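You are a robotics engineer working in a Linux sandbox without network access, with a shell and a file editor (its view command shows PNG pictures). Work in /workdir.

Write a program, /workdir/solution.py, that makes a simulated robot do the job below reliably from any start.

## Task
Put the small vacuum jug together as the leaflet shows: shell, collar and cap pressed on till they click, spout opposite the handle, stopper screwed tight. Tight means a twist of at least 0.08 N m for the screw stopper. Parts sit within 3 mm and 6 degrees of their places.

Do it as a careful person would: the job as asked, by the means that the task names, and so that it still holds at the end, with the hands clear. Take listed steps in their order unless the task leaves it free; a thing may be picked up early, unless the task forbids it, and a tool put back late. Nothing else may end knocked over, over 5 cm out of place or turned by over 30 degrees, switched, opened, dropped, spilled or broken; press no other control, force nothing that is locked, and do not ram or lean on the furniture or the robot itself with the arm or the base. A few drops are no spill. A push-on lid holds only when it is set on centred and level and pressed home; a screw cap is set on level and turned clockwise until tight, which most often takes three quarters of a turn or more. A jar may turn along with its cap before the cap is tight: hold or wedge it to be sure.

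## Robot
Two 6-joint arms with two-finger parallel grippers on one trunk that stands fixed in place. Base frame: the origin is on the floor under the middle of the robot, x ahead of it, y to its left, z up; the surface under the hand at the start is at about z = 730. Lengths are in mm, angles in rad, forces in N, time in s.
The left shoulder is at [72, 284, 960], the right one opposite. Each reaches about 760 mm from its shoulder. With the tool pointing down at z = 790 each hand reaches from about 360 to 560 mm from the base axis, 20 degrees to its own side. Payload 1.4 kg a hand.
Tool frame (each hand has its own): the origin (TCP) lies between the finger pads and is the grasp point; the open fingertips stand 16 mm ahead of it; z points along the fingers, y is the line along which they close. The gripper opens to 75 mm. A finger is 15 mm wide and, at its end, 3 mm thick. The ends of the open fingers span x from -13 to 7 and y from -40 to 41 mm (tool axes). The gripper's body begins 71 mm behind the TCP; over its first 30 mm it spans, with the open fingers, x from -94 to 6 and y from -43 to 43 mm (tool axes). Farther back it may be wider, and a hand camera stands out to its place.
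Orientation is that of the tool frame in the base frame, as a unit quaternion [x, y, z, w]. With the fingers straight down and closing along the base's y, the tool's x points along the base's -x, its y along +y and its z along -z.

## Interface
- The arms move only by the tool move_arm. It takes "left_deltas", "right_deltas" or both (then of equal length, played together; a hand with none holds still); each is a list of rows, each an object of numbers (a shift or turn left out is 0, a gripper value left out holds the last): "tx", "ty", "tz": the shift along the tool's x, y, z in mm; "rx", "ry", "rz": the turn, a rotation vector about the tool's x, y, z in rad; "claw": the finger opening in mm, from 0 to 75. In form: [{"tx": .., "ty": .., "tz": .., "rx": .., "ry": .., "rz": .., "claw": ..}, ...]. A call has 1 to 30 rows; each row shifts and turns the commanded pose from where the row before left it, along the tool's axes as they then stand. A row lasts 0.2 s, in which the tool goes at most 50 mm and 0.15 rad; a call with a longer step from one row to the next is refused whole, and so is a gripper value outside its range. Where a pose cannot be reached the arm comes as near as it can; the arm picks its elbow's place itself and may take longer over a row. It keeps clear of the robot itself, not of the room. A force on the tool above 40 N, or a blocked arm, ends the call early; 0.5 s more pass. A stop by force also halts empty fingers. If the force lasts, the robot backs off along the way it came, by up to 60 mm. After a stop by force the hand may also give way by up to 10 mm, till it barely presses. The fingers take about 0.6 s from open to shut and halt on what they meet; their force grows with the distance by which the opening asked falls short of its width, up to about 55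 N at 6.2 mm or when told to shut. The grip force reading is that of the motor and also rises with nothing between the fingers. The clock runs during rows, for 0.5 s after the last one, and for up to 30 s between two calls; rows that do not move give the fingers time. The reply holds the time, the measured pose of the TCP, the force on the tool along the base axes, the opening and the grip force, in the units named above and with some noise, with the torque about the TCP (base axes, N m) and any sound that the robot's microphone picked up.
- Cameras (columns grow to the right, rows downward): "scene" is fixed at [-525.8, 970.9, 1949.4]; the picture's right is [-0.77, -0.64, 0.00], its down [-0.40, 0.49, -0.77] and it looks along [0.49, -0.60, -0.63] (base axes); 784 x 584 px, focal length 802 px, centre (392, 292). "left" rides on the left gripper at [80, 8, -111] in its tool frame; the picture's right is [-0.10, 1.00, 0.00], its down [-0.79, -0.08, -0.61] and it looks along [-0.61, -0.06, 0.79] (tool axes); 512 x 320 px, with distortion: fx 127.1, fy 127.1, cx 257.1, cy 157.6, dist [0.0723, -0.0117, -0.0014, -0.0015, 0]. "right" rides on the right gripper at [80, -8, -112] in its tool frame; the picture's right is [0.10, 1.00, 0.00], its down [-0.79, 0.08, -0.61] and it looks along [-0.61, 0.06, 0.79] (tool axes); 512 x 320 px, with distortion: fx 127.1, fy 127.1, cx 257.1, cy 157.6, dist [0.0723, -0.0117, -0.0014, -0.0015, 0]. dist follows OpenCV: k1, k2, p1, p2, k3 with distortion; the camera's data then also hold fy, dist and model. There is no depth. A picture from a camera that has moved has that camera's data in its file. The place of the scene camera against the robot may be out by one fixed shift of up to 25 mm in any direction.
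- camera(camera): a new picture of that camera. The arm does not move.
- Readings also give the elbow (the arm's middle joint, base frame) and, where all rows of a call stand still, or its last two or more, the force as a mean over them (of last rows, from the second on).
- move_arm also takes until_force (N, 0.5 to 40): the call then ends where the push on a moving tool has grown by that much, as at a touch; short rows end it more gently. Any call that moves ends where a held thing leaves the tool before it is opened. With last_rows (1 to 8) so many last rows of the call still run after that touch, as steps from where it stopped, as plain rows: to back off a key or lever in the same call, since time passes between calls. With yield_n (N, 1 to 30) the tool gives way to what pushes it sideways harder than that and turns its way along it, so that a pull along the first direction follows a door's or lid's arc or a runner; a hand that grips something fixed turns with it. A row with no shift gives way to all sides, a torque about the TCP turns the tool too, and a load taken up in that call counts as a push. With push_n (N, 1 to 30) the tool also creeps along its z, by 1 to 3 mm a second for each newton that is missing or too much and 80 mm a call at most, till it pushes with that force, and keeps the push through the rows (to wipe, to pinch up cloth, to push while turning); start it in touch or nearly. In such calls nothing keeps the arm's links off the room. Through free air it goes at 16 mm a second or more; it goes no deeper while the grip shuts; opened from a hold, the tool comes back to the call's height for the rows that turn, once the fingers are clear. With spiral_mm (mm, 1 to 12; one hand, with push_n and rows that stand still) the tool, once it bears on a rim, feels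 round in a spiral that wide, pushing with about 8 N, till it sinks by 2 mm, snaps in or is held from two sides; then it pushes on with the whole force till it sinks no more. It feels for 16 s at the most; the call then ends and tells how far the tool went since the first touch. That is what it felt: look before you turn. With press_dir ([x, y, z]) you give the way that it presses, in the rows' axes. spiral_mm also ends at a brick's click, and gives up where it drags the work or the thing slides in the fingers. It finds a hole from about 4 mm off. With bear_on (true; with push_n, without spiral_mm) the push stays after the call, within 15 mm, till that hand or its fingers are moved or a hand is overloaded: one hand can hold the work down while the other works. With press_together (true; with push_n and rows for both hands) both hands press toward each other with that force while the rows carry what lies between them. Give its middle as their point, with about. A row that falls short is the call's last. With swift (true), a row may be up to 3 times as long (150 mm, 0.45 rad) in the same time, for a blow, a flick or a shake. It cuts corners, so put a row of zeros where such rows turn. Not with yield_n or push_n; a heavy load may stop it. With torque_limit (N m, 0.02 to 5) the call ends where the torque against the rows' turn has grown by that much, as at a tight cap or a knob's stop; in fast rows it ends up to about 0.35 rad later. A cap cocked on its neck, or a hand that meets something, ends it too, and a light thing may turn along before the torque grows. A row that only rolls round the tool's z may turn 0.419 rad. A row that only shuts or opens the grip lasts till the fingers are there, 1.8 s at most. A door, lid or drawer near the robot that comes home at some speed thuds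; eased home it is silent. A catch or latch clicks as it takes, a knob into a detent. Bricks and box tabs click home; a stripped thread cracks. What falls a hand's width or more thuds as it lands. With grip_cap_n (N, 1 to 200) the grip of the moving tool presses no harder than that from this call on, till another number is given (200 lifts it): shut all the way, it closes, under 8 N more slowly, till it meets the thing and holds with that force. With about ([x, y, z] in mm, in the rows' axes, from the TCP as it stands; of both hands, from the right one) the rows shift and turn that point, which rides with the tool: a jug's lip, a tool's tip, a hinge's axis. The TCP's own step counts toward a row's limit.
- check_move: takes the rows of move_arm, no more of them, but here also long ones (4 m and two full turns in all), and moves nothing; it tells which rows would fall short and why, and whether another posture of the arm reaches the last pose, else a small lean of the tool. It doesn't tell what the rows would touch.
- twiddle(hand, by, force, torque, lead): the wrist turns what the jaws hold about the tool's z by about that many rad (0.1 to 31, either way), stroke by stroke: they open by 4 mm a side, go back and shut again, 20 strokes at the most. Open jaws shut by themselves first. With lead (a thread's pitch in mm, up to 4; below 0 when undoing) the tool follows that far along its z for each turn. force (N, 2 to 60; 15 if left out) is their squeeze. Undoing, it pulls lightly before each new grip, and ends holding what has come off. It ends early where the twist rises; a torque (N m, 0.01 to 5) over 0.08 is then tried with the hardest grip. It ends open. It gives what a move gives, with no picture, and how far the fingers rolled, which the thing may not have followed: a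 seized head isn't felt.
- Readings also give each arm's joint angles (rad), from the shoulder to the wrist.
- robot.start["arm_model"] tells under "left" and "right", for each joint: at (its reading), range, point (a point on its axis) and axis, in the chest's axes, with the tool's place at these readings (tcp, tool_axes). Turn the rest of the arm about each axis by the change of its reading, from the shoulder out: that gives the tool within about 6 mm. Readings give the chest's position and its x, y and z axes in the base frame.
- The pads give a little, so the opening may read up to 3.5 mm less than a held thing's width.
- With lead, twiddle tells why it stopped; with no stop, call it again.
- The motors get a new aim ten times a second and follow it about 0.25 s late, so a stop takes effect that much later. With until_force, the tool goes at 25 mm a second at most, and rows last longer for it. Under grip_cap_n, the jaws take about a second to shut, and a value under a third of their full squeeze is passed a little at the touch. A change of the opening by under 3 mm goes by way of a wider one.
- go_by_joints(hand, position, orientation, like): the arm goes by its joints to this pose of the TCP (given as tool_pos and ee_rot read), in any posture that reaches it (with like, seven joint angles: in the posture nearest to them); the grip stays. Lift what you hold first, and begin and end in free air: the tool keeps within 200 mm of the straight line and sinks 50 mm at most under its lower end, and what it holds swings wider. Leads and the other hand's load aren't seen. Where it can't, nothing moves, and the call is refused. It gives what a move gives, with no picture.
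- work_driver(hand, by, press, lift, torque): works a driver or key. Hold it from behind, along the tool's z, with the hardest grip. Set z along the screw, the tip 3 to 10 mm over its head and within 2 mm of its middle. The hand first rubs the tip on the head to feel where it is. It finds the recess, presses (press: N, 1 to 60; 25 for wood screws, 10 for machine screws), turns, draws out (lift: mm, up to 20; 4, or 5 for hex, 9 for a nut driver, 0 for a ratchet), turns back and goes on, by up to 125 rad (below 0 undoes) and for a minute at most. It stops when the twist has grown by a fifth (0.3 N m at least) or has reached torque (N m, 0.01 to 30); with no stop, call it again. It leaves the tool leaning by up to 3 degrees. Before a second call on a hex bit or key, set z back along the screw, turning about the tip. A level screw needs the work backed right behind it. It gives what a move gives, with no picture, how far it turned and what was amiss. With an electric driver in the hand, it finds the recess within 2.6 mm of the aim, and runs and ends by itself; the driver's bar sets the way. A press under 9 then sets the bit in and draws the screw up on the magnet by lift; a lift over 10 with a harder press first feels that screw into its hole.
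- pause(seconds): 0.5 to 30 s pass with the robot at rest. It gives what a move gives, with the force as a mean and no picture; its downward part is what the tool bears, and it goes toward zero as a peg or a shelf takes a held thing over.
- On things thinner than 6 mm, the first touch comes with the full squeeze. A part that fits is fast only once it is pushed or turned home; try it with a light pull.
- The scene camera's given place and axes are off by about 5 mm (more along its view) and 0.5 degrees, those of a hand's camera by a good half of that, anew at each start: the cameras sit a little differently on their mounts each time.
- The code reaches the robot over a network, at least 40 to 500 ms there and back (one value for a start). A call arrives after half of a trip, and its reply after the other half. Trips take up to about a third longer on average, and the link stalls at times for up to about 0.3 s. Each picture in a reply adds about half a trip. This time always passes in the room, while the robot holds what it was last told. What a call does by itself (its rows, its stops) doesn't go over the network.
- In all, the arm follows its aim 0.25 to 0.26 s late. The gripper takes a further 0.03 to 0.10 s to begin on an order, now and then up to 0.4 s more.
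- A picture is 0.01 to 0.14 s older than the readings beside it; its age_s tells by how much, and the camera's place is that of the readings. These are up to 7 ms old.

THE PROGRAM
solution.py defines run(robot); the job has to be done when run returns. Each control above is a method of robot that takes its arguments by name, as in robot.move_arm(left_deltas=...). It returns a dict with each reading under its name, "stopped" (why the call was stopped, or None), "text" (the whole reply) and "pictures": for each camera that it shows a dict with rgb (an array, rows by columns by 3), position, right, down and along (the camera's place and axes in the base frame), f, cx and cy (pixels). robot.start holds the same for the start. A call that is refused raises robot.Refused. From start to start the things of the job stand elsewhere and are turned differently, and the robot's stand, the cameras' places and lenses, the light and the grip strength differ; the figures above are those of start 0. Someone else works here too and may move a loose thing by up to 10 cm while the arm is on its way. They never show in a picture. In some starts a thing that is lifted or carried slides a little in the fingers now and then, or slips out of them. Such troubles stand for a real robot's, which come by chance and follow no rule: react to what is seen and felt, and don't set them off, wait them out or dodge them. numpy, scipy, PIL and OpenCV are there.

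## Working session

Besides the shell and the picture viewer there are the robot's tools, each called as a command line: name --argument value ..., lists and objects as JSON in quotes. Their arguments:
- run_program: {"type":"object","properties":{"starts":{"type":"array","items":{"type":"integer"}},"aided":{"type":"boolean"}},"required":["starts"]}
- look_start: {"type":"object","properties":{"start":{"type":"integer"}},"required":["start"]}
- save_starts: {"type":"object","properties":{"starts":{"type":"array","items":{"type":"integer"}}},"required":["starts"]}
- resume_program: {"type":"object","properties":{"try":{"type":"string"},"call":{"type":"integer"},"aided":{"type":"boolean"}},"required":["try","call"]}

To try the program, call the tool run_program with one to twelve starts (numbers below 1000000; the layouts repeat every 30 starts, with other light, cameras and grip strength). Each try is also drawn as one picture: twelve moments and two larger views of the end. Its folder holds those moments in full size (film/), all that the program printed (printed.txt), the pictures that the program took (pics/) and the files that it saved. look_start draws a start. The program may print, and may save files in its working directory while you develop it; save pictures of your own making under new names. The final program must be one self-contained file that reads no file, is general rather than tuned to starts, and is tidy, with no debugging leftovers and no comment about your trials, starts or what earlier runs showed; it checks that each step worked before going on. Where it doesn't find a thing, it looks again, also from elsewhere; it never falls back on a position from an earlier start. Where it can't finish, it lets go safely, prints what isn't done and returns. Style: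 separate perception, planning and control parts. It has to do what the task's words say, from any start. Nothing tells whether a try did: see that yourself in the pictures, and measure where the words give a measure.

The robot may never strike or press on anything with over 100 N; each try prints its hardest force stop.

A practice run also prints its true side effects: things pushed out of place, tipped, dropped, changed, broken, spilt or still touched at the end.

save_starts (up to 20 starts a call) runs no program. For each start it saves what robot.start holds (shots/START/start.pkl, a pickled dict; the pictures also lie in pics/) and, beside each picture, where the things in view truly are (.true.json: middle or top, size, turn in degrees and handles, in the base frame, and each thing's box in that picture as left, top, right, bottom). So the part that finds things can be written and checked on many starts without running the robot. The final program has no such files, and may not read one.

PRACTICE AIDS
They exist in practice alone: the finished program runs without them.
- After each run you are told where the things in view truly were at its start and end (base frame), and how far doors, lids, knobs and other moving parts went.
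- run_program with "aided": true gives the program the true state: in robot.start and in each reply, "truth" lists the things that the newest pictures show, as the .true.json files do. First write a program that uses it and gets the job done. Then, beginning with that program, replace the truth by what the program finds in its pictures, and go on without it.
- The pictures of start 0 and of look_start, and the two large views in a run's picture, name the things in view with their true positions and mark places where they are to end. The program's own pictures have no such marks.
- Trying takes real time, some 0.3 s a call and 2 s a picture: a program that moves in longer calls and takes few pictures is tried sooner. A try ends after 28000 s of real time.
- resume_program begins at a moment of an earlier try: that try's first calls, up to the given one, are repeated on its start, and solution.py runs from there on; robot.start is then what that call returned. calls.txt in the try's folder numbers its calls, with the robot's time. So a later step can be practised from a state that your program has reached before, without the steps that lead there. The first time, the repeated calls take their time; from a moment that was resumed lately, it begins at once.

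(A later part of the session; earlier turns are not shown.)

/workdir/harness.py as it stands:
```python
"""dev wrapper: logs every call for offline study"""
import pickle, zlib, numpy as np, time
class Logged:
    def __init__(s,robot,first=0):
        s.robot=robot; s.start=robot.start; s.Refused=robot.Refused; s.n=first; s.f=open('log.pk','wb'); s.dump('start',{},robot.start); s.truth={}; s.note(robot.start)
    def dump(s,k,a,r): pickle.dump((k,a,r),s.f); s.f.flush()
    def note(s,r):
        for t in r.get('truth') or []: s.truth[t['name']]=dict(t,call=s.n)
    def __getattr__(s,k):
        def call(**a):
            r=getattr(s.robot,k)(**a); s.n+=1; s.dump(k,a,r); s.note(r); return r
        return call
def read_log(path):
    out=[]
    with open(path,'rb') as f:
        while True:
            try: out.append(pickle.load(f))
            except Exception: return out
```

```bash
cd /workdir && cat src/b_world.py src/d_find.py
```

```text
# ======================================================================================
# Perception
# ======================================================================================

class Picture:
    """One camera picture with its lens, and the pose that the robot gave for it."""

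    def __init__(self, camera, data):
        self.camera, self.rgb = camera, np.asarray(data["rgb"])
        self.given = Pose(data["position"], nearest_rotation(np.array([data["right"], data["down"], data["along"]]).T))
        self.focal = np.array([data["f"], data.get("fy", data["f"])], float)
        self.centre = np.array([data["cx"], data["cy"]], float)
        self.dist = np.array(data.get("dist", np.zeros(5)), float)
        self.size = np.array(self.rgb.shape[1::-1])
        self.smooth = cv2.GaussianBlur(self.rgb.astype(np.float32), (0, 0), 0.6)
        self.light = cv2.GaussianBlur((self.rgb.astype(np.float32) / 255) ** 2.2, (0, 0), 0.6)
        self.edges = edge_maps(self)
        self.joints, self.gaps = {}, {}

    def project(self, local):
        """Pixels of points given in the camera's frame."""
        depth = np.maximum(local[..., 2], 1e-3)
        x, y = local[..., 0] / depth, local[..., 1] / depth
        k1, k2, p1, p2, k3 = self.dist
        r2 = np.minimum(x * x + y * y, 5.0)
        gain = 1 + r2 * (k1 + r2 * (k2 + r2 * k3))
        return np.stack([x * gain + 2 * p1 * x * y + p2 * (r2 + 2 * x * x),
                         y * gain + p1 * (r2 + 2 * y * y) + 2 * p2 * x * y], -1) * self.focal + self.centre

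    def shows(self, local, border=4):
        pixels = self.project(local)
        return (((pixels >= border) & (pixels < self.size - 1 - border)).all(-1)
                & (local[..., 2] > 0.47 * np.linalg.norm(local, axis=-1)))

    def light_at(self, pixels):
        return cv2.remap(self.light, pixels.astype(np.float32), None, cv2.INTER_CUBIC,
                         borderMode=cv2.BORDER_REPLICATE)


class Joints:
    """An arm's joint readings, with the side of its play on which each gear lies."""

    def __init__(self, q, before=None):
        self.q = q
        self.play = np.zeros(6) if before is None else np.clip(before.play + (q - before.q) / (0.25 * DEG), -1, 1)


LUG_TURNS = np.arange(120) * 3 * DEG


class World:
    """Kalman filter over the errors of the arms and cameras and the poses of the parts.

    A part's pose is held relative to its parent: the table (None), a hand or another part.
    Every frame is returned with the 6 x n matrix that maps the state's errors to its twist.
    """

    ARM_ERRORS = {  # name: (means, standard deviations)
        "zero": (0, np.array([1, 2, 2.5, 4, 3, 3]) * DEG),
        "sag": (np.array([0, 0.04, 0.03, 0.5, 0.55, 0]) * DEG, np.array([0, 0.05, 0.15, 0.3, 0.25, 0]) * DEG),
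        "play": (np.array([-0.11, -0.04, -0.02, -0.04, -0.09, -0.06]) * DEG, np.full(6, 0.04 * DEG)),
        "stray": (0, np.array([0.05, 0.05, 0.07, 0.1, 0.1, 0.1]) * DEG),
        "stand": (0, np.array([18, 18, 12, 1.5 * DEG, 1.5 * DEG, 0.1 * DEG])),
        "mount": (0, np.array([3, 2, 3, 0.3 * DEG, 0.3 * DEG, 0.3 * DEG])),
    }
    SCENE_ERROR = np.array([14, 14, 14, 0.5 * DEG, 0.5 * DEG, 0.5 * DEG])

    def __init__(self, start):
        names = [(h, k) for h in HANDS for k in self.ARM_ERRORS] + ["scene"] + list(SHAPES)
        self.slot = {name: slice(6 * i, 6 * i + 6) for i, name in enumerate(names)}
        self.x, spread = np.zeros(6 * len(names)), np.zeros(6 * len(names))
        for hand, (kind, (mean, deviation)) in itertools.product(HANDS, self.ARM_ERRORS.items()):
            self.x[self.slot[hand, kind]], spread[self.slot[hand, kind]] = mean, deviation
        spread[self.slot["scene"]] = self.SCENE_ERROR
        self.P, self.first_doubt = np.diag(spread ** 2), np.diag(spread ** 2)
        self.kin = {h: Kinematics(start["arm_model"][h], np.array(start["chest position"])) for h in HANDS}
        self.lens = {h: Picture(h, start["pictures"][h]) for h in HANDS}
        self.mount = {h: self.kin[h].tool.inv() @ self.lens[h].given for h in HANDS}
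        self.joints = {h: Joints(self.kin[h].at) for h in HANDS}
        self.gaps = {h: start[h + "_finger_gap"] for h in HANDS}
        self.parent, self.base, self.votes = {}, {}, {}
        self.known = np.zeros((0, 2))            # places where parts have stood, so where the table surely is
        self.failed = {h: [] for h in HANDS}     # postures of the grips that did not get the present step done

    # ---- arms

    def note_tool(self, hand, read):
        """Takes in a reading of the tool's pose; the stray errors change as the joints turn."""
        q, before = self.kin[hand].inverse(read), self.joints[hand]
        if q is None:
            return
        self.joints[hand] = Joints(q, before)
        s = self.slot[hand, "stray"]
        kept = np.exp(-np.abs(q - before.q) / (15 * DEG) - 0.01)
        self.x[s] *= kept
        self.P[s] *= kept[:, None]
        self.P[:, s] *= kept
        self.P[s, s] += np.diag((1 - kept ** 2) * self.ARM_ERRORS["stray"][1] ** 2)

    def weight_torques(self, hand, q):
        """Rough torques (N m) of the arm's own weight on its joints."""
        tool, points, axes = self.kin[hand].chain(q)
        centres = np.array([points[0], (points[1] + points[2]) / 2, (points[2] + points[3]) / 2,
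                            points[4], points[5], tool.apply([-44, 0, -100])])
        weights = np.array([0, 15, 10, 4.5, 4, 7])
        moments = np.cumsum((centres * weights[:, None])[::-1], 0)[::-1] - points * np.cumsum(weights[::-1])[::-1, None]
        return (moments[:, 0] * axes[:, 1] - moments[:, 1] * axes[:, 0]) / 1000

    def joint_errors(self, hand, joints):
        factors = {"zero": np.ones(6), "sag": self.weight_torques(hand, joints.q), "play": joints.play, "stray": np.ones(6)}
        return sum(self.x[self.slot[hand, k]] * f for k, f in factors.items()), factors

    def stand(self, hand):
        error, base = self.x[self.slot[hand, "stand"]], self.kin[hand].base
        return Pose(base + error[:3], rot(error[3:])) @ Pose(-base)

    def true_chain(self, hand, joints):
        tool, points, axes = self.kin[hand].chain(joints.q + self.joint_errors(hand, joints)[0])
        stand = self.stand(hand)
        return stand @ tool, stand.apply(points), axes @ stand.R.T

    def tool(self, hand, joints=None):
        return self.true_chain(hand, joints or self.joints[hand])[0]

    def reading_for(self, hand, tool):
        """The joint readings at which the tool truly has this pose, or None."""
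        q = self.kin[hand].inverse(self.stand(hand).inv() @ tool)
        if q is None:
            return None
        joints = Joints(q - self.x[self.slot[hand, "zero"]])
        joints.play = self.joints[hand].play
        return q - self.joint_errors(hand, joints)[0]

    def arm_balls(self, hand, joints=None, gap=None, seen_from_hand=False):
        tool, points, _ = self.true_chain(hand, joints or self.joints[hand])
        gripper = placed(tool, gripper_balls(self.gaps[hand] if gap is None else gap))
        return np.vstack([gripper[:-5] if seen_from_hand else gripper, link_balls(points)])

    # ---- frames

    def frame(self, name, joints):
        """World pose and twist matrix of the table (None), a hand or a part."""
        G = np.zeros((6, len(self.x)))
        if name is None:
            return Pose(), G
        if name in HANDS:
            tool, points, axes = self.true_chain(name, joints[name])
            twists = np.vstack([np.cross(axes, tool.p - points).T, axes.T])
            for kind, factor in self.joint_errors(name, joints[name])[1].items():
                G[:, self.slot[name, kind]] = twists * factor
            G[:, self.slot[name, "stand"]] = carry_twist(tool.p - points[0])
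            return tool, G
        return self.child(*self.frame(self.parent[name], joints), self.base[name], self.slot[name])

    def child(self, parent, G, base, slot):
        error = self.x[slot]
        pose = parent @ Pose(base.p + error[:3], rot(error[3:]) @ base.R)
        G = carry_twist(pose.p - parent.p) @ G
        G[:, slot] += np.kron(np.eye(2), parent.R)
        return pose, G

    def camera_frame(self, picture):
        if picture.camera == "scene":
            return self.child(*self.frame(None, None), picture.given, self.slot["scene"])
        hand = picture.camera
        return self.child(*self.frame(hand, picture.joints), self.mount[hand], self.slot[hand, "mount"])

    def stamp(self, picture):
        """Notes in a new picture how the arms stand."""
        if picture.camera in HANDS:
            self.note_tool(picture.camera, picture.given @ self.mount[picture.camera].inv())
        picture.joints, picture.gaps = dict(self.joints), dict(self.gaps)
        return picture

    # ---- parts

    def pose(self, name):
        return self.frame(name, self.joints)[0]

    def relative(self, name, other):
        return self.pose(other).inv() @ self.pose(name)

    def root(self, name):
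        """The hand that carries the part, or None if it rests on the table or on what does."""
        while name in self.parent:
            name = self.parent[name]
        return name

    def jug(self):
        """The foot and the parts that have been set on it."""
        return [name for name in self.parent if name == "foot" or self.parent[name] in PARTS]

    def put(self, name, parent, pose, spread):
        """Starts a part's estimate anew, at a world pose; the spread is in the parent's axes."""
        base = self.pose(parent).inv() @ pose
        s = self.slot[name]
        self.parent[name], self.base[name] = parent, base
        self.x[s], self.P[s], self.P[:, s] = 0, 0, 0
        self.P[s, s] = np.diag(np.square(spread))

    def put_on_table(self, name, pose, spread, lug_known=True):
        self.put(name, None, pose, [spread, spread, 0.2, 0.1 * DEG, 0.1 * DEG, 3 * DEG])
        if not lug_known:
            self.doubt_lug(name)

    def loose(self):
        """The parts that rest on the table and bear nothing."""
        return [name for name, parent in self.parent.items() if parent is None and name not in self.parent.values()]

    def missing(self):
        return [name for name in PARTS if name not in self.parent]

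    def lug_found(self, name):
        return len(SHAPES[name].tube) > 0 and name not in self.votes

    def turn(self, name, angle):
        self.base[name] = self.base[name] @ Pose(R=rot(UP * angle))

    def doubt_lug(self, name, within=np.inf):
        if len(SHAPES[name].tube):
            self.votes[name] = np.where(np.abs(wrap(LUG_TURNS)) < within, 0, -np.inf)

    def vote(self, name, votes):
        """Turns a part to where the pictures have shown its lug; once that is clear, the filter follows it."""
        total = self.votes[name] + votes
        best = total.argmax()
        self.turn(name, LUG_TURNS[best])
        total = self.votes[name] = np.roll(total, -best)
        if total[0] > max(total[np.abs(wrap(LUG_TURNS)) > 20 * DEG].max(), 0) + 8:
            del self.votes[name]

    def loosen(self, name, spread, about=None):
        """Allows for a shift of the part, and for a turn about a point in its parent's frame."""
        s = self.slot[name]
        C = np.eye(6) if about is None else carry_twist(self.base[name].p - about)
        self.P[s, s] += C @ np.diag(np.square(spread)) @ C.T

    def loosen_turn(self, name, spread):
        """Allows for a turn of the part about its own axis."""
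        twist = np.r_[0, 0, 0, spread * self.base[name].R[:, 2]]
        self.P[self.slot[name], self.slot[name]] += np.outer(twist, twist)

    def forget(self, name):
        self.parent.pop(name, None)
        self.votes.pop(name, None)

    def doubt(self):
        """Gives up the loose parts, and much of what was learnt about the arms and cameras."""
        for name in self.loose():
            self.forget(name)
        self.P += 0.15 * self.first_doubt
        if "foot" in self.parent:
            self.loosen("foot", [12, 12, 0, 0, 0, 3 * DEG])

    def memory(self):
        return copy.deepcopy((self.x, self.P, self.parent, self.base, self.votes))

    def recall(self, memory):
        self.x, self.P, self.parent, self.base, self.votes = copy.deepcopy(memory)

    def update(self, evidence, rounds=4):
        """Iterated filter step. evidence(round) gives, at the present state, information and pull."""
        prior, eye = self.x.copy(), np.eye(len(self.x))
        for turn in range(rounds):
            information, pull = evidence(turn)
            gain = np.linalg.solve(eye + self.P @ information, self.P)
            self.x = prior + gain @ (pull + information @ (self.x - prior))
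        self.P = (gain + gain.T) / 2


def carry_twist(shift):
    """Moves the reference point of a twist (shift, turn) by `shift`."""
    matrix = np.eye(6)
    matrix[:3, 3:] = -skew(shift)
    return matrix



REGION = np.array([[130, -680], [830, 680]])


def table_points(picture, height, step):
    """The points within the region, so high above the table, that every `step`th pixel shows; and those pixels."""
    pixels = np.mgrid[4:picture.size[0] - 4:step, 4:picture.size[1] - 4:step].reshape(2, -1).T
    lens = np.column_stack([np.diag(picture.focal), picture.centre])
    rays = cv2.undistortPoints(pixels[:, None].astype(float), np.vstack([lens, UP]), picture.dist)[:, 0]
    camera = picture.frame[0]
    rays = np.column_stack([rays, np.ones(len(rays))]) @ camera.R.T
    points = camera.p + rays * (TABLE + height - camera.p[2]) / np.minimum(rays[:, 2:], -1e-6)
    inside = ((points[:, :2] > REGION[0]) & (points[:, :2] < REGION[1])).all(1)
    return points[inside], pixels[inside]


def colour_maps(picture):
    """How much (0 to 1) each pixel looks like the table's wood, and like each colour of part."""
    points, pixels = table_points(picture, 0, 6)
    pixels = pixels[(np.abs(points[:, :2] - [400, 0]) < [220, 450]).all(1)]
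    sample = picture.smooth[pixels[:, 1], pixels[:, 0]] if len(pixels) > 20 else picture.smooth.reshape(-1, 3)
    warmth = sample[:, 0] - sample[:, 2]
    wood = np.median(sample[warmth >= np.median(warmth)], 0)
    r, g, b = np.moveaxis(np.log((picture.smooth + 8) / (wood + 8)), 2, 0)
    pale, red, dark, dim = np.clip([(b - r - 0.25 * np.minimum(r, 0) - 0.1) / 0.25, (r - g - 0.15) / 0.25,
                                    (-r - 0.45) / 0.4, -r / 0.5], 0, 1).astype(np.float32)
    pale *= 1 - red
    return {"wood": (1 - np.maximum(pale, red)) * (1 - 0.4 * dark), "red": red,
            "black": np.maximum(dark * (0.6 + 0.4 * pale) * (1 - red), 0.5 * pale * dim),
            "white": pale * (1 - dim), "metal": pale * (1 - dark)}


class Template:
    """What a part at a pose would show in a picture: its edges, its colour, and wood round its bottom.

    A rough template takes no heed of what hides the part, and puts up with a pixel's error.
    """

    CUES = ((3.0, 0.45, 1.0), (1.0, 0.5, 0.85), (1.5, 0.6, 0.95))  # worth, level that tells nothing, best level

    def __init__(self, picture, name, pose, rough=False):
        camera, shape = picture.frame[0], SHAPES[name]
        self.picture, self.rough, eye = picture, rough, pose.local(camera.p)
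        self.pixel = np.linalg.norm(eye - UP * shape.height / 2) / picture.focal[0]
        self.worth = np.clip((2 * shape.bound / self.pixel - 8) / 20, 0, 1.5)
        edge, tangents, outward, weights, ids = shape.body_outline(eye, max(shape.bound / (6 if rough else 12), 1.5 * self.pixel))
        along = np.subtract(*(picture.project(camera.local(pose.apply(points))) for points in (edge + tangents, edge)))
        bins = np.round(np.arctan2(along[:, 0], -along[:, 1]) / np.pi * len(picture.edges)).astype(int) % len(picture.edges)

        skin, normals, shown = shape.skin(eye)
        if shape.colour == "metal":
            shown = shown * np.clip(3 * normals @ pose.R[2], 1e-3, 1)
        skin = skin[np.searchsorted(np.cumsum(shown), (np.arange(24) + 0.5) / 24 * shown.sum())]

        sight = unit(edge - eye)
        ground = edge + max(4, 2.5 * self.pixel) * unit(outward - sight * (outward * sight).sum(1)[:, None])
        low = (ids < CREASE) & (pose.apply(edge)[:, 2] < TABLE + 45) & ~crosses(shape.profile, ground + 200 * sight, eye)

        self.cues = []
        for points, w, layers in (edge, weights, bins), (skin, np.ones(len(skin)), shape.colour), (ground[low], np.ones(low.sum()), "wood"):
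            points = pose.apply(points)
            seen = np.ones(len(points), bool) if rough else picture.shows(camera.local(points)) & ~hidden(picture, points, name)
            self.cues.append((camera.local(points[seen]).astype(np.float32), w[seen] / max(w.sum(), 1e-6),
                              layers if isinstance(layers, str) else layers[seen]))

    def scores(self, shifts):
        """How much the picture speaks for the part (above 0) or against it, at each shift from the pose.

        It speaks against it only as far as it shows wood there, for something unknown may hide the part.
        """
        picture, total, level = self.picture, np.zeros(len(shifts)), 0
        moved = (shifts @ picture.frame[0].R)[:, None].astype(np.float32)
        edges = picture.wide_edges if self.rough else picture.edges
        for (points, w, layers), (worth, neutral, best) in zip(self.cues, self.CUES):
            if len(points):
                u, v = np.clip(np.round(picture.project(points + moved)).astype(int), 0, picture.size - 1).T
                level = w @ (picture.colours[layers][v, u] if isinstance(layers, str) else edges[layers[:, None], v, u]) / w.sum()
                total += worth * w.sum() * np.log((np.minimum(level, best) + 0.1) / (neutral + 0.1))
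        return self.worth * np.where(total > 0, total, total * level)

    def best(self, reach):
        """The highest score within so many mm of the pose, and the shift that has it."""
        steps = np.linspace(-reach, reach, 3 + 2 * min(int(reach / (0.7 * self.pixel)), 10))
        shifts = np.stack(np.meshgrid(steps, steps, [0]), -1).reshape(-1, 3)
        scores = self.scores(shifts)
        return scores.max(), shifts[scores.argmax()]


def likely_poses(picture, name, rest, count=4):
    """The places on the table where the picture may show a part that rests in this attitude, with their scores."""
    middle = rest.apply(UP * SHAPES[name].height / 2)
    points, _ = table_points(picture, middle[2] - TABLE, 2)
    cells = np.round(unit(points - picture.frame[0].p)[:, :2] / 0.25).astype(int) @ [1, 100]
    scores = np.zeros(len(points))
    for cell in np.unique(cells):
        here = points[cells == cell]
        template = Template(picture, name, rest.shifted(here.mean(0) - middle), rough=True)
        if template.worth > 0.15:
            scores[cells == cell] = template.scores(here - here.mean(0)) / template.worth
    found = []
    while len(found) < count and scores.max(initial=0) > 0:
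        point = points[scores.argmax()]
        score, shift = Template(picture, name, rest.shifted(point - middle)).best(8)
        found.append((score, rest.shifted(point + shift - middle)))
        scores[np.linalg.norm(points - point, axis=1) < 35] = 0
    return [(score, pose) for score, pose in found if score > 0.2]


class Lead(NamedTuple):
    """A place where one picture may show a part. The pose is kept in the camera's frame."""

    name: str
    picture: Picture
    seen: Pose
    rest: Pose

    @property
    def pose(self):
        """The pose on the table, by what is now known of the camera."""
        camera, middle = self.picture.frame[0], UP * SHAPES[self.name].height / 2
        ray = (camera @ self.seen).apply(middle) - camera.p
        return self.rest.shifted(camera.p + ray * (self.rest.apply(middle)[2] - camera.p[2]) / ray[2] - self.rest.apply(middle))


class Search:
    """Finds the missing parts in a growing album of pictures, and drops parts that the album speaks against.

    A first match may be wrong, so with each new picture the filter goes back and takes in the whole album anew.
    """

    SURE = 2.0

    def __init__(self, world):
        self.world, self.album, self.leads = world, [], []
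        self.before, self.found, self.dropped = world.memory(), {}, set()

    def add(self, picture):
        world = self.world
        self.album.append(picture)
        self.refit()
        picture.colours = colour_maps(picture)
        picture.wide_edges = np.array([cv2.blur(cv2.dilate(layer, np.ones((3, 3))), (3, 3)) for layer in picture.edges])
        for name in world.loose():
            if self.score(name, world.pose(name), 5) < -self.SURE:
                world.forget(name)
                self.found.pop(name, None)
                self.dropped.add(name)
        self.restage()
        for name in world.missing():
            rest = standing([0, 0])
            self.leads += [Lead(name, picture, picture.frame[0].inv() @ pose, rest) for _, pose in likely_poses(picture, name, rest)]
        while self.accept():
            self.restage()

    def refit(self, fine=False):
        """Fits the album, beginning with the pictures that show most parts found in others."""
        world = self.world
        world.recall(self.before)
        for name in self.dropped:
            world.forget(name)
        for lead in self.found.values():
            self.tie(lead)

        def links(picture):
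            return sum(outline.share for outline in outlines(world, picture, list(world.parent))
                       if outline.name not in self.found or self.found[outline.name].picture is not picture)

        album = sorted(self.album, key=links, reverse=True)
        for closely, picture in itertools.product((False, True)[:1 + fine], album):
            fit_picture(world, picture, list(world.parent), closely)
        self.restage()

    def next_place(self):
        """Where to look from near by: at the best lead that is left, or else where the table was seen least."""
        if self.leads:
            return self.leads.pop(0).pose.p
        points = np.mgrid[200:750:50, -450:600:50, TABLE:TABLE + 1].reshape(3, -1).T + 15 * UP
        seen = DICE.uniform(0, 0.2, len(points)) + cdist(points[:, :2], self.world.known).min(1) / 600 if len(self.world.known) else 0
        for picture in self.album:
            local = picture.frame[0].local(points)
            seen = seen + (picture.shows(local) & ~hidden(picture, points)) * picture.focal[0] / np.linalg.norm(local, axis=1)
        return points[seen.argmin()]

    def restage(self):
        for picture in self.album:
            stage(self.world, picture)

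    def score(self, name, pose, reach=8):
        return sum(Template(picture, name, pose).best(reach)[0] for picture in self.album)

    def vacant(self, lead):
        middles = {name: self.world.pose(name).apply(UP * SHAPES[name].height / 2) for name in self.world.parent}
        middle, radius = lead.pose.apply(UP * SHAPES[lead.name].height / 2), SHAPES[lead.name].radius
        return all(np.linalg.norm((other - middle)[:2]) > 0.7 * (radius + SHAPES[name].radius) for name, other in middles.items())

    def accept(self):
        """Takes in the parts whose leads are clearly better than any other part at that place."""
        world, missing = self.world, self.world.missing()
        self.leads = [lead for lead in self.leads if lead.name in missing and self.vacant(lead)]
        rated = sorted(((self.score(lead.name, lead.pose), lead) for lead in self.leads), key=lambda r: -r[0])
        self.leads = [lead for score, lead in rated if score > -self.SURE / 2]
        for score, lead in rated:
            if score > self.SURE and all(score > self.score(other, standing(lead.pose.p)) + self.SURE / 2
                                         for other in missing if other != lead.name):
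                self.found[lead.name] = lead
                self.tie(lead)
                for picture in sorted(self.album, key=lambda p: p is not lead.picture):
                    fit_picture(world, picture, [lead.name], fine=False)
                return True
        return False

    def tie(self, lead):
        """Puts a part into the filter, with its place tied to the camera that saw it."""
        world, name = self.world, lead.name
        stage(world, lead.picture)
        world.put_on_table(name, lead.pose, 60, lug_known=False)
        outline = Outline(lead.picture, name, *world.frame(name, lead.picture.joints))
        tie = outline.drift @ outline.G
        world.update(lambda _: (tie.T @ tie, np.zeros(len(world.x))), 1)
```

```bash
cd /workdir && cat src/c_fit.py src/f_control.py
```

```text
def edge_maps(picture, bins=8):
    """For each direction of an edge's normal, how clearly (0 to 1) each pixel shows such an edge."""
    gx, gy = (cv2.Sobel(picture.smooth, cv2.CV_32F, *order) / 8 for order in ((1, 0), (0, 1)))
    xx, xy, yy = (gx * gx).sum(2), (gx * gy).sum(2), (gy * gy).sum(2)
    angles = np.arange(bins) * np.pi / bins
    across = np.sqrt(np.maximum([c * c * xx + 2 * c * s * xy + s * s * yy
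                                 for c, s in zip(np.cos(angles), np.sin(angles))], 0))
    clear = np.maximum(across - 1.5 * np.roll(across, bins // 2, 0), 0)
    return (clear / (clear + 6 + 0.5 * cv2.blur(np.sqrt(xx + yy), (5, 5)))).astype(np.float32) * 1.5


TINTS = {  # by colour: a measure of linear light that is higher on such a part than round it
    "red": lambda light: (light[..., 0] - light[..., 1]) / (np.abs(light[..., 0] + light[..., 1]) + 0.006),
    "black": lambda light: -light[..., 0] - 0.5 * light[..., 1],
    "white": lambda light: light[..., 2],
}


def hidden(picture, points, own=None):
    """Which world points the arms, or parts other than `own`, hide from the camera."""
    eye = picture.frame[0].p
    mask = behind_balls(picture.arms, points, eye)
    for name, pose in picture.poses.items():
        if name != own:
            shape = SHAPES[name]
            bound = np.append(pose.apply([0, 0, shape.height / 2]), shape.bound + 3)
            near = ~mask & behind_balls(bound[None], points + 200 * unit(points - eye), eye)
            if near.any():
                mask[near] = shape.hides(pose.local(points[near]), pose.local(eye))
    return mask


class Outline:
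    """The outline that a part should have in a picture, and how the filter's errors move it."""

    def __init__(self, picture, name, pose, G=0, body=True, lug=False):
        camera, G_camera = picture.frame
        self.name, self.picture, self.pose = name, picture, pose
        self.G = G - carry_twist(pose.p - camera.p) @ G_camera
        shape, eye = SHAPES[name], pose.local(camera.p)
        self.scale = picture.focal[0] / np.linalg.norm(eye - UP * shape.height / 2)
        pieces = [shape.body_outline] * body + [shape.lug_outline] * lug
        points, tangents, outward, weights, ids = (
            np.concatenate(f) for f in zip(*(piece(eye, max(1.5, 1.5 / self.scale)) for piece in pieces)))
        points = pose.apply(points)
        keep = picture.shows(camera.local(points))
        keep[keep] = ~hidden(picture, points[keep], name)
        self.share = weights[keep].sum() / max(weights.sum(), 1e-6)
        self.points, self.weights, self.ids = points[keep], weights[keep], ids[keep]
        self.pixels = picture.project(camera.local(self.points))
        flow = picture.project(camera.local(self.points[:, None] + 0.1 * np.eye(3))) - self.pixels[:, None]
        flow = np.concatenate([flow, np.cross((self.points - pose.p)[:, :, None], flow, axis=1)], 1) / 0.1
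        along, out = (np.einsum("nk,nkp->np", v[keep] @ pose.R.T, flow[:, :3]) for v in (tangents, outward))
        normals = unit(along[:, ::-1] * [1, -1])
        self.normals = normals * np.where((normals * out).sum(1) < 0, -1, 1)[:, None]
        self.rows = np.einsum("nkp,np->nk", flow, self.normals)
        self.drift = flow.sum(0).T / max(len(flow), 1)

    @property
    def usable(self):
        return len(self.points) >= 14 and self.share > 0.12

    def likeness(self, shifts):
        """How well the picture's edges bear the outline out (0 to 1), for each shift in pixels."""
        maps = self.picture.edges
        few = slice(None, None, 1 + len(self.points) // 200)
        bins = np.round(np.arctan2(*self.normals[few].T[::-1]) / np.pi * len(maps)).astype(int) % len(maps)
        at = np.clip(np.round(self.pixels[few] + shifts[:, None]).astype(int), 0, self.picture.size - 1)
        return maps[bins, at[..., 1], at[..., 0]] @ self.weights[few] / self.weights[few].sum()

    def matches(self, reach, count=4):
        """The best few (likeness, shift) within so many pixels."""
        steps = np.arange(-reach, reach + 1)
        shifts = np.stack(np.meshgrid(steps, steps), -1).reshape(-1, 2)
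        score = self.likeness(shifts).reshape(len(steps), -1).astype(np.float32)
        peaks = np.flatnonzero(score >= cv2.dilate(score, np.ones((5, 5))))
        return [(score.flat[i], shifts[i]) for i in peaks[np.argsort(-score.flat[peaks])[:count]]]

    def darkness(self):
        """For each point, how much darker (-1 to 1) it is just inside the outline than just outside."""
        inside, outside = self.picture.light_at(self.pixels[:, None] + [[-1.3], [1.3]] * self.normals[:, None])[..., 0].T
        return (outside - inside) / (np.abs(outside) + np.abs(inside) + 0.02)

    def room(self):
        """How far inward and outward an edge can lie before it belongs to a neighbouring line."""
        apart = self.pixels - self.pixels[:, None]
        across = (apart * self.normals[:, None]).sum(2)
        rival = (((apart ** 2).sum(2) - across ** 2 < 1.2) & (self.ids != self.ids[:, None])
                 & (self.weights > 0.35) & (np.abs(self.normals @ self.normals.T) > 0.8))
        return [side * np.maximum(0.5 * np.where(rival & (side * across > 0.7), side * across, 99).min(1, keepdims=True), 0.6)
                for side in (-1, 1)]

    def offsets(self, reach):
        """Distance from each outline point to the edge in the picture, and that edge's clearness."""
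        steps = np.arange(-reach - 1, reach + 1.01, 0.5)
        strip = self.picture.light_at(self.pixels[:, None] + steps[:, None] * self.normals[:, None])
        gain = 116 * np.maximum(strip.mean(1, keepdims=True), 0.004) ** -0.545
        rise = (strip[:, 2:] - strip[:, :-2]) * gain
        slope = np.linalg.norm(rise, axis=2)
        colour, edge = SHAPES[self.name].colour, self.ids < CREASE
        if colour in TINTS:
            tint = np.pad(TINTS[colour](strip), ((0, 0), (1, 1)), "edge")
            slope[edge] *= np.where(tint[edge, 4:] < tint[edge, :-4], 1, 0.3)
        left, middle, right, steps = slope[:, :-2], slope[:, 1:-1], slope[:, 2:], steps[2:-2]
        score = np.where((middle >= left) & (middle > right), middle * np.exp(-0.8 * (steps / reach) ** 2), 0)
        score[(steps < self.room[0]) | (steps > self.room[1])] = 0
        best = np.arange(len(score)), score.argmax(1)
        offset = steps[best[1]] + 0.25 * (left - right)[best] / np.minimum((left - 2 * middle + right)[best], -1e-6)
        grey = 255 * np.maximum(strip.mean((1, 2)), 0) ** 0.455
        return np.where(score[best] > 0, offset, 0), np.clip((middle[best] - 2.2) / (2.5 + 0.1 * grey), 0, 1) * (score[best] > 0)

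    def evidence(self, reach):
        """Information and pull on the part's twist against the camera, from the edges near by."""
        offset, clear = self.offsets(reach)
        rims = self.ids[:, None] == np.unique(self.ids)
        A = np.hstack([self.rows, self.normals, np.ones((len(offset), 1)), rims])
        slack = np.diag(1 / np.r_[[30] * 3, [0.3] * 3, 0.12, 0.12, 0.25, [0.2] * rims.shape[1]] ** 2)
        residual = offset
        for width in (reach, reach / 3, reach / 4):
            w = self.weights * clear / (1 + (residual / width) ** 2) ** 2 / 0.6 ** 2
            H, pull = (A.T * w) @ A, (A.T * w) @ offset
            residual = offset - A @ np.linalg.solve(H + slack + np.diag(np.r_[[1] * 3, [1e3] * 3, np.zeros(len(H) - 6)]), pull)
        self.support = np.average(clear * (np.abs(offset) < 1), weights=self.weights)
        mixed = H[:6, 6:] @ np.linalg.inv((H + slack)[6:, 6:])
        H, pull = H[:6, :6] - mixed @ H[6:, :6], pull[:6] - mixed @ pull[6:]
        soften = np.linalg.inv(np.eye(6) + H * np.array([0.1] * 3 + [0.15 * DEG] * 2 + [0.8 * DEG]) ** 2)
        return soften @ H, soften @ pull


def stage(world, picture):
    """Notes in the picture where the filter now has its camera, the parts and the arms."""
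    picture.frame = world.camera_frame(picture)
    picture.poses = {name: world.frame(name, picture.joints)[0] for name in world.parent}
    picture.arms = np.vstack([world.arm_balls(hand, picture.joints[hand], picture.gaps[hand],
                                              seen_from_hand=hand == picture.camera) for hand in HANDS])


def outlines(world, picture, names):
    """The usable outlines of the named parts, at the filter's present state."""
    stage(world, picture)
    found = [Outline(picture, name, *world.frame(name, picture.joints), lug=world.lug_found(name)) for name in names]
    return [outline for outline in found if outline.usable]


def agreeing_shifts(world, shown):
    """Pairs outlines with matches in the picture so that all of them fit the filter's errors."""
    A = np.vstack([o.drift @ o.G for o in shown])
    S = A @ world.P @ A.T
    S += np.diag(0.7 ** 2 + 0.03 ** 2 * np.diag(S))
    beam = [(0.0, [], np.zeros(0))]
    for k, outline in enumerate(shown):
        here = [2 * k, 2 * k + 1]
        reach = int(min(3.5 * np.sqrt(S[here, here].max()) + 1, 45))
        worth = min(len(outline.points), 120) / 3
        options, grown = outline.matches(reach), list(beam)
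        for score, used, shifts in beam:
            gain = np.linalg.solve(S[np.ix_(used, used)], S[np.ix_(used, here)]).T if used else np.zeros((2, 0))
            spread = S[np.ix_(here, here)] - gain @ S[np.ix_(used, here)]
            for likeness, shift in options:
                miss = shift - gain @ shifts
                cost = miss @ np.linalg.solve(spread, miss) / 2 + np.log(np.linalg.det(spread)) / 2
                grown.append((score + worth * (likeness - LEAST_LIKENESS) - cost, used + here, np.r_[shifts, shift]))
        beam = sorted(grown, key=lambda b: -b[0])[:40]
    _, used, shifts = beam[0]
    return {shown[i // 2].name: shift for i, shift in zip(used[::2], shifts.reshape(-1, 2))}


LEAST_LIKENESS = 0.2


def fit_picture(world, picture, names, fine=True):
    """Updates the filter with a picture. Gives, for each part in view, how well it was borne out.

    The outlines are first matched as wholes; only the fine fit goes on to their single edges.
    """
    shown = outlines(world, picture, names)
    verdict = {outline.name: (0.0, outline.share) for outline in shown}
    reaches = [None, None] + [3, 2, 1.5, 1.5] * fine

    def evidence(turn):
        nonlocal shown
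        if turn:
            shown = outlines(world, picture, list(verdict) if turn == 1 else [o.name for o in shown])
        information, pull = np.zeros_like(world.P), np.zeros(len(world.x))
        if reaches[turn] is None and shown:
            shifts = agreeing_shifts(world, shown)
            shown = [outline for outline in shown if outline.name in shifts]
        for outline in shown:
            if reaches[turn] is None:
                H, b = outline.drift.T @ outline.drift, outline.drift.T @ shifts[outline.name]
            else:
                H, b = outline.evidence(reaches[turn])
                verdict[outline.name] = outline.support, outline.share
            information += outline.G.T @ H @ outline.G
            pull += outline.G.T @ b
        return information, pull

    world.update(evidence, len(reaches))
    for outline in shown:
        if outline.name in world.votes and verdict[outline.name][0] > 0.25:
            world.vote(outline.name, lug_votes(outline))
    return verdict


def lug_votes(outline):
    """For each turn of a part about its axis, how well the picture bears out its handle or spout."""
    votes = np.zeros(len(LUG_TURNS))
    for k, turn in enumerate(LUG_TURNS):
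        lug = Outline(outline.picture, outline.name, outline.pose @ Pose(R=rot(UP * turn)), body=False, lug=True)
        if len(lug.points):
            votes[k] = (lug.darkness() - 0.12).sum()
    return votes


# ======================================================================================
# Control
# ======================================================================================

FIRM = 30  # N, the fingers' force on a part that is carried


class Arms:
    """Moves the arms by their joints. The aim leads each joint by what friction and load hold back."""

    FRICTION = np.array([[0.4, 0.2, 0.3, 0.6, 0.7, 0.6], [0, 0.11, 0.11, 0.12, 0.12, 0]]) * DEG
    STIFFNESS = np.array([80, 80, 80, 10, 10, 10]) * 1000.0

    def __init__(self, robot, world):
        self.robot, self.world = robot, world
        self.aim = {hand: world.kin[hand].at.copy() for hand in HANDS}
        self.command = {hand: world.kin[hand].tool for hand in HANDS}
        self.load = {hand: np.zeros(6) for hand in HANDS}
        self.weight = {hand: 0.0 for hand in HANDS}
        self.reply, self.heard = robot.start, []

    def take(self, reply):
        self.reply = reply
        self.heard += [sound.strip() for line in reply["text"].splitlines() if line.startswith("heard:")
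                       for sound in line[6:].split(",")]
        for hand in HANDS:
            self.world.note_tool(hand, Pose(reply[hand + "_tool_pos"], Rotation.from_quat(reply[hand + "_ee_rot"]).as_matrix()))
            self.world.gaps[hand] = reply[hand + "_finger_gap"]
        return reply

    def read(self, hand):
        return self.world.joints[hand].q

    def friction(self, hand, q):
        """How far friction lets each joint lag; it grows with the weight on the joint."""
        return self.FRICTION[0] + self.FRICTION[1] * np.abs(self.world.weight_torques(hand, q))

    def holding(self, hand, q):
        """The aim that holds the arm, with what it carries, at a posture."""
        tool, points, axes = self.world.kin[hand].chain(q)
        return q + self.load[hand] + np.cross(axes, tool.p - points)[:, 2] * self.weight[hand] / self.STIFFNESS

    def picture(self, camera):
        return self.world.stamp(Picture(camera, self.robot.camera(camera=camera)["pictures"][camera]))

    def play(self, hand, aims, claws=None, **options):
        """Sends one row for each aim, or more where the step is too long for a row. Tells if all were reached."""
        kin, rows = self.world.kin[hand], []
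        for aim, claw in zip(aims, claws or [None] * len(aims)):
            step = self.command[hand].inv() @ kin.forward(aim)
            count = 1 + int(max(np.linalg.norm(step.p) / 42, np.linalg.norm(rotvec(step.R)) / 0.13))
            for q in np.linspace(self.aim[hand], aim, count + 1)[1:]:
                step = self.command[hand].inv() @ kin.forward(q)
                shift, turn = np.round(step.p, 1), np.round(rotvec(step.R), 4)
                self.command[hand] = self.command[hand] @ Pose(shift, rot(turn))
                rows.append(dict(zip(("tx", "ty", "tz", "rx", "ry", "rz"), np.r_[shift, turn].tolist())))
                if claw is not None:
                    rows[-1]["claw"] = float(np.clip(claw, 0, OPEN))
            self.aim[hand] = np.array(aim)
        for first in range(0, len(rows), 30):
            try:
                reply = self.take(self.robot.move_arm(**{hand + "_deltas": rows[first:first + 30]}, **options))
            except self.robot.Refused as refusal:
                reply = {"stopped": str(refusal)}
            if reply["stopped"] or "out of reach" in reply["text"]:
                self.take_over(hand)
                if reply["stopped"]:
                    raise Trouble(reply["stopped"])
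                return False
        return True

    def take_over(self, hand):
        """After a stop the robot's aim is its own: sets it to where the arm stands."""
        self.aim[hand] = self.within(hand, self.holding(hand, self.read(hand)))
        pose = self.command[hand] = self.world.kin[hand].forward(self.aim[hand])
        with contextlib.suppress(self.robot.Refused):
            self.take(self.robot.go_by_joints(hand=hand, position=pose.p.tolist(),
                                              orientation=Rotation.from_matrix(pose.R).as_quat().tolist()))

    def within(self, hand, q):
        kin = self.world.kin[hand]
        return np.clip(q, kin.limits[:, 0] + 0.004, kin.limits[:, 1] - 0.004)

    def follow(self, hand, way, pace=30, **options):
        """Goes through postures at `pace` mm a row."""
        points = [self.read(hand)]
        for q in way:
            points += list(np.linspace(points[-1], q, 2 + int(sweep(points[-1], q) / pace))[1:])
            if pace > 12 and q is not way[-1]:
                points.append(q)
        aims, side = [], np.clip((self.aim[hand] - self.holding(hand, points[0])) / self.friction(hand, points[0]), -1, 1)
        for before, q in zip(points, points[1:]):
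            side = np.clip(side + (q - before) / (0.08 * DEG), -1, 1)
            aims.append(self.within(hand, self.holding(hand, q) + 0.9 * side * self.friction(hand, q)))
        return self.play(hand, aims + aims[-1:], **options)

    def travel(self, hand, goal, margins=(22,)):
        """Goes to a posture if there is a free way to it."""
        room, self.load[hand] = Room(self.world, hand), np.clip(self.load[hand], -0.5 * DEG, 0.5 * DEG)
        way = next(filter(None, (room.path(goal, margin) for margin in margins)), None)
        return way is not None and self.follow(hand, way)

    def posture(self, hand, tool):
        q = self.world.reading_for(hand, tool)
        if q is None or self.world.kin[hand].slack(q) < 0:
            raise Trouble("a pose is out of the %s arm's reach" % hand)
        return q

    def straight(self, hand, tool, pace):
        """Postures every `pace` mm on the straight way to a pose."""
        start = self.world.tool(hand)
        turn = rotvec(tool.R @ start.R.T)
        count = 1 + int((np.linalg.norm(tool.p - start.p) + 200 * np.linalg.norm(turn)) / pace)
        return [self.posture(hand, Pose(start.p + s * (tool.p - start.p), rot(s * turn) @ start.R))
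                for s in np.arange(1, count + 1) / count]

    def line(self, hand, tool, pace=8):
        return self.follow(hand, self.straight(hand, tool, pace), 12)

    def sway(self, hand, way, cycles=3, lead=0.0, learn=False, strength=1.35, **options):
        """Goes slowly through postures while the aims swing about them, so that the joints don't stick."""
        goal, course = way[-1], way[-1] - way[max(len(way) - 3, 0)]
        way = np.array([self.holding(hand, q) for q in way]) + lead
        count = 4 * cycles
        swing = (-1.0) ** (np.arange(count) // 2) * np.minimum(strength, 0.65 + 0.065 * np.arange(count)[::-1])
        along = np.linspace(0, len(way) - 1, count - 2)
        points = np.stack([np.interp(along, range(len(way)), joint) for joint in way.T], 1)
        points = np.vstack([points, way[-1], way[-1]])
        friction = self.friction(hand, goal)
        points += 0.3 * friction * np.clip(course / (1.5 * DEG), -1, 1)
        aims = points + swing[:, None] * friction * self.world.kin[hand].signs * [1, 1, -1, 1, -1, 1]
        self.world.joints[hand] = Joints(self.read(hand))
        done = self.play(hand, [self.within(hand, q) for q in np.vstack([aims, points[-2:]])], **options)
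        if done and learn:
            self.load[hand] = np.clip(self.load[hand] + learn * (goal - self.read(hand)), -2.5 * DEG, 2.5 * DEG)
        return done

    def settle(self, hand, tool, point=PINCH, within=0.8, rounds=5):
        """Brings the point (in the tool's frame) to where the pose has it, and learns the joints' load."""
        for turn in range(rounds):
            self.sway(hand, [self.posture(hand, tool)], learn=0.8 if turn < 2 else 0.5)
            if np.linalg.norm((self.world.tool(hand).apply(point) - tool.apply(point)) * [1, 1, 0.6]) < within:
                return True
        return False

    def dipped(self, hand, q, depth):
        """The posture with the shoulder alone turned so that the tool is lower by `depth`."""
        tool, points, axes = self.world.kin[hand].chain(q)
        return q - np.eye(6)[1] * depth / np.cross(axes[1], tool.p - points[1])[2]

    def dip(self, hand, depth):
        """Lowers the tool by the shoulder alone. The other joints stay stuck, so its course is exact."""
        goal = self.dipped(hand, self.read(hand), depth)
        lead = np.sign(goal - self.read(hand)) * self.friction(hand, goal)
        aims = np.tile(self.aim[hand], (5, 1))
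        aims[:, 1] = np.linspace(self.holding(hand, self.read(hand)) + lead / 2, self.holding(hand, goal) + lead, 4)[[0, 1, 2, 3, 3], 1]
        return self.play(hand, list(aims))

    def glide(self, hand, tool, strength=1.0, **options):
        """Takes the tool straight to a pose, swaying."""
        way = self.straight(hand, tool, 10)
        return self.sway(hand, [self.read(hand)] + way, 2 + len(way) // 2, strength=strength, **options)

    def relax(self, hand):
        """Takes the strain out of the joints."""
        aim = self.within(hand, self.holding(hand, self.read(hand)))
        self.play(hand, list(np.linspace(self.aim[hand], aim, 4)[1:]))

    def strain(self, hand, point, force, torque=np.zeros(3)):
        """The lead of the aim at which the arm bears on a point with a force (N) and a torque (N mm)."""
        _, points, axes = self.world.true_chain(hand, self.world.joints[hand])
        return (np.cross(axes, point - points) @ force + axes @ torque) / self.STIFFNESS

    def twist(self, hand, axis):
        """The torque (N m) that resists a clockwise turn about an upright axis through a point."""
        lever = (self.world.tool(hand).p - axis) / 1000
        return self.reply[hand + "_ft_torque"][2] + np.cross(lever, self.reply[hand + "_ft_force"])[2]

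    def fingers(self, hand, gap, force=FIRM):
        self.play(hand, [self.aim[hand]] * 3, [gap] * 3, grip_cap_n=force)
        return self.world.gaps[hand]


class Thread:
    """Follows the screwing of the stopper. Near the end its seal is squeezed, and then it meets a firm stop.

    The steps grow small there, since a twist of twice TIGHT would wrench the collar off; so could a hard grip.
    """

    DEPTH, TURNS, TIGHT = 6.0, 3 * np.pi, 0.19

    def __init__(self):
        self.turned, self.twists, self.tight = 0.0, [], False

    @property
    def height(self):
        return self.DEPTH * max(1 - self.turned / self.TURNS, 0)

    @property
    def ending(self):
        return self.rise(1) > 0.08 or self.turned > self.TURNS - 45 * DEG

    @property
    def bearing(self):
        """The force with which the hand bears down, so that the table holds the jug."""
        return 4.5 if self.turned > self.TURNS - 45 * DEG else 1.5

    @property
    def grip(self):
        """The fingers' force: it grows if the stopper is not tight when it should be."""
        return float(np.interp(self.turned - self.TURNS, [0, 120 * DEG], [7, 20]))

    @property
    def step(self):
        if self.rise(3) > 0.07:
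            return 1 * DEG
        return (3 if self.ending else 12) * DEG

    def rise(self, count):
        """By how much the last twists exceed those of the free run, which are the joints' friction."""
        return np.mean(self.twists[-count:]) - np.median(self.twists[:36]) if len(self.twists) > 4 else 0.0

    def seen(self, height):
        if abs(height - self.height) > 2.5:
            self.turned = self.TURNS * np.clip(1 - height / self.DEPTH, 0, 1)

    def note(self, step, twist):
        self.turned += step
        self.twists.append(twist)
        self.tight = self.height < 1.5 and self.rise(1) > self.TIGHT and self.rise(5) > 0.09
```

```bash
cd /workdir && cat t53.py t55.py t30.py replay.py | head -150; ls runs/046_start172 | head -50; ls runs/047_start202 | head; cat runs/047_start202/printed.txt; cat runs/047_start188/printed.txt
```

```text
from dv import *
from S import *
import re,glob,sys
from harness import read_log
for d in sorted(glob.glob('runs/04[456]_start*')):
    lines=open(d+'/out.txt').read().splitlines(); name=None; calls={}; pit={}
    for l in lines:
        m=re.match(r'\[(\d+)\] MOVE (\w+) (\w+)',l)
        if m: name,hand=m[2],m[3]; key=(name,hand,int(m[1]))
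        if name in('shell','liner'):
            m=re.match(r'\[(\d+)\] (bring|put_down)/go/travel (\w)',l)
            if m and m[3]==hand[0]: calls.setdefault(key,[]).append(int(m[1]))
            m=re.search(r'pinch.*true .* t(\d+) err',l)
            if m: pit.setdefault(key,[]).append(int(m[1]))
    L=read_log(d+'/log.pk'); o=''
    for key,cs in calls.items():
        hand=key[1]; k=cs[0]-1
        while L[k][0]!='move_arm': k-=1
        R0=R=Rotation.from_quat(L[k][2][hand+'_ee_rot']).as_matrix(); up=R0.T@UP; mx=0; z=zz=L[k][2][hand+'_tool_pos'][2]
        for c in cs:
            for r in L[c][1][hand+'_deltas']:
                z+=(R@[r['tx'],r['ty'],r['tz']])[2]; zz=max(z,zz)
                R=R@rot([r['rx'],r['ry'],r['rz']]); mx=max(mx,np.arccos(min(1,(R@up)[2]))/DEG)
        o+=' | %s max %d z%d t%s'%(key[0][:2],mx,zz,pit.get(key,[])[:2])
    print(d[5:],o); del L
from t30 import *
W,A,d=load('046_start172','pre_shell')
m,fin=plan_move(W,'shell'); print(m.hand,m.pitch/DEG,m.azimuth/DEG,m.goal.p,m.goal.yaw/DEG,W.pose('shell').p,W.pose('shell').yaw/DEG)
h=m.hand; t=grasp('shell',W.pose('shell'),m.azimuth,m.pitch); q=reachable(W,h,t); W.joints[h]=Joints(q); W.joints[OTHER[h]]=Joints(parked(W,OTHER[h])); W.put('shell',h,W.pose('shell'),np.ones(6)); W.gaps[h]=50
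R=Room(W,h); q=R.raised(q,28); W.joints[h]=Joints(q)
goal=W.reading_for(h,m.goal.shifted(UP*(headroom(W,'shell')+14))@W.relative(h,'shell'))
print(R.clearance(q),R.clearance(goal),q/DEG,goal/DEG)
rise=W.tool(h,Joints(goal)).p[2]-W.tool(h).p[2]
for hh in (0,25,50,90):
    way=[q,R.raised(q,hh+rise),R.raised(goal,hh),goal]
    print(hh,[[int(R.clearance(x)) for x in np.linspace(a,b,9)] for a,b in zip(way,way[1:])])
    print('   lean',[int(np.arccos(W.tool(h,Joints(x)).R[2]@R.hanging[0])/DEG) for x in way],[W.tool(h,Joints(x)).p.round() for x in way])
for mg in (22,12,6): w=R.path(goal,mg); print(mg,w and [(W.tool(h,Joints(x)).p.round(),int(np.arccos(W.tool(h,Joints(x)).R[2]@R.hanging[0])/DEG)) for x in w])
from dv import *
from S import *
import sys
def load(run,tag):
    d,arms,n=pickle.load(open(f'runs/{run}/state_{tag}.pk','rb')); return d['world'],arms,d
if __name__=='__main__':
  for run,tag,name,hand,az,p in (('040_start111','t165','seal','left',59,0),('040_start106','t256','stopper','right',60,27),('040_start106','t316','stopper','left',-105,10)):
    W,arms,d=load(run,tag); R=Room(W,hand); q=reachable(W,hand,grasp(name,W.pose(name),az*DEG,p*DEG))
    print(run,'q',q/DEG,'now',W.joints[hand].q/DEG,'root',W.root(name),R.clearance(W.joints[hand].q))
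    for h in (0,10,20,30,45,60,100): print(h,R.raised(q,h)/DEG,'%.1f %.1f'%(R.clearance(R.raised(q,h)),R.clearance(R.raised(q,h),[name])))
    print(W.kin[hand].limits.T/DEG)
"""exact offline replay of a run with the current src: python replay.py RUN [calls to save]; output in rp/RUN"""
import sys,os,shutil
sys.path.insert(0,'/workdir')
from harness import read_log
run=sys.argv[1]; L=read_log(f'/workdir/runs/{run}/log.pk')
class Fake:
    log=True; Refused=RuntimeError; start=L[0][2]; n=0
    def __getattr__(s,k):
        def call(**a):
            s.n+=1
            if s.n>=len(L) or L[s.n][0]!=k or L[s.n][1]!=a: print(run,'diverged at',s.n,'of',len(L)); os._exit(0)
            return L[s.n][2]
        return call
d=f'/workdir/rp/{run}'; shutil.rmtree(d,ignore_errors=True); os.makedirs(d); os.chdir(d)
import dj; dj.SAVE_AT+=list(map(int,sys.argv[2:])); dj.cv2.imwrite=lambda *a:0; dj.overlay=lambda *a:dj.np.zeros((1,1,3))
g={}; exec(open(f'/workdir/runs/{run}/solution.py').read(),g); g['run'](Fake()); os.remove('log.pk'); print(run,'ok')
calls.txt
film
film.png
log.pk
o_016_left.jpg
o_016_right.jpg
o_016_scene.jpg
o_017_scene.jpg
o_020_right.jpg
o_023_right.jpg
o_028_right.jpg
o_031_right.jpg
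o_041_right.jpg
o_044_right.jpg
o_047_right.jpg
o_053_right.jpg
o_057_left.jpg
o_058_right.jpg
o_061_left.jpg
o_062_right.jpg
o_070_left.jpg
o_071_right.jpg
o_075_right.jpg
o_076_left.jpg
o_077_scene.jpg
o_082_left.jpg
o_085_left.jpg
o_090_left.jpg
o_094_right.jpg
o_095_left.jpg
o_098_right.jpg
o_099_left.jpg
o_107_right.jpg
o_108_left.jpg
o_112_left.jpg
o_113_right.jpg
o_114_scene.jpg
o_117_left.jpg
o_120_left.jpg
o_125_left.jpg
o_129_right.jpg
o_130_left.jpg
o_132_scene.jpg
o_133_left.jpg
o_134_right.jpg
o_137_left.jpg
o_146_left.jpg
o_151_scene.jpg
o_152_left.jpg
o_153_right.jpg
calls.txt
film
film.png
pics
printed.txt
solution.py
Trouble with the shell: the shell is not where it should be
Trouble with the shell: the shell is not where it should be
The jug is put together.
Trouble with the liner: the liner is not where it should be
Trouble with the liner: index 0 is out of bounds for axis 0 with size 0
Trouble with the shell: stopped in row 15 (left hand): the held thing left the tool; the commanded pose is now the measured one
The jug is put together.
```

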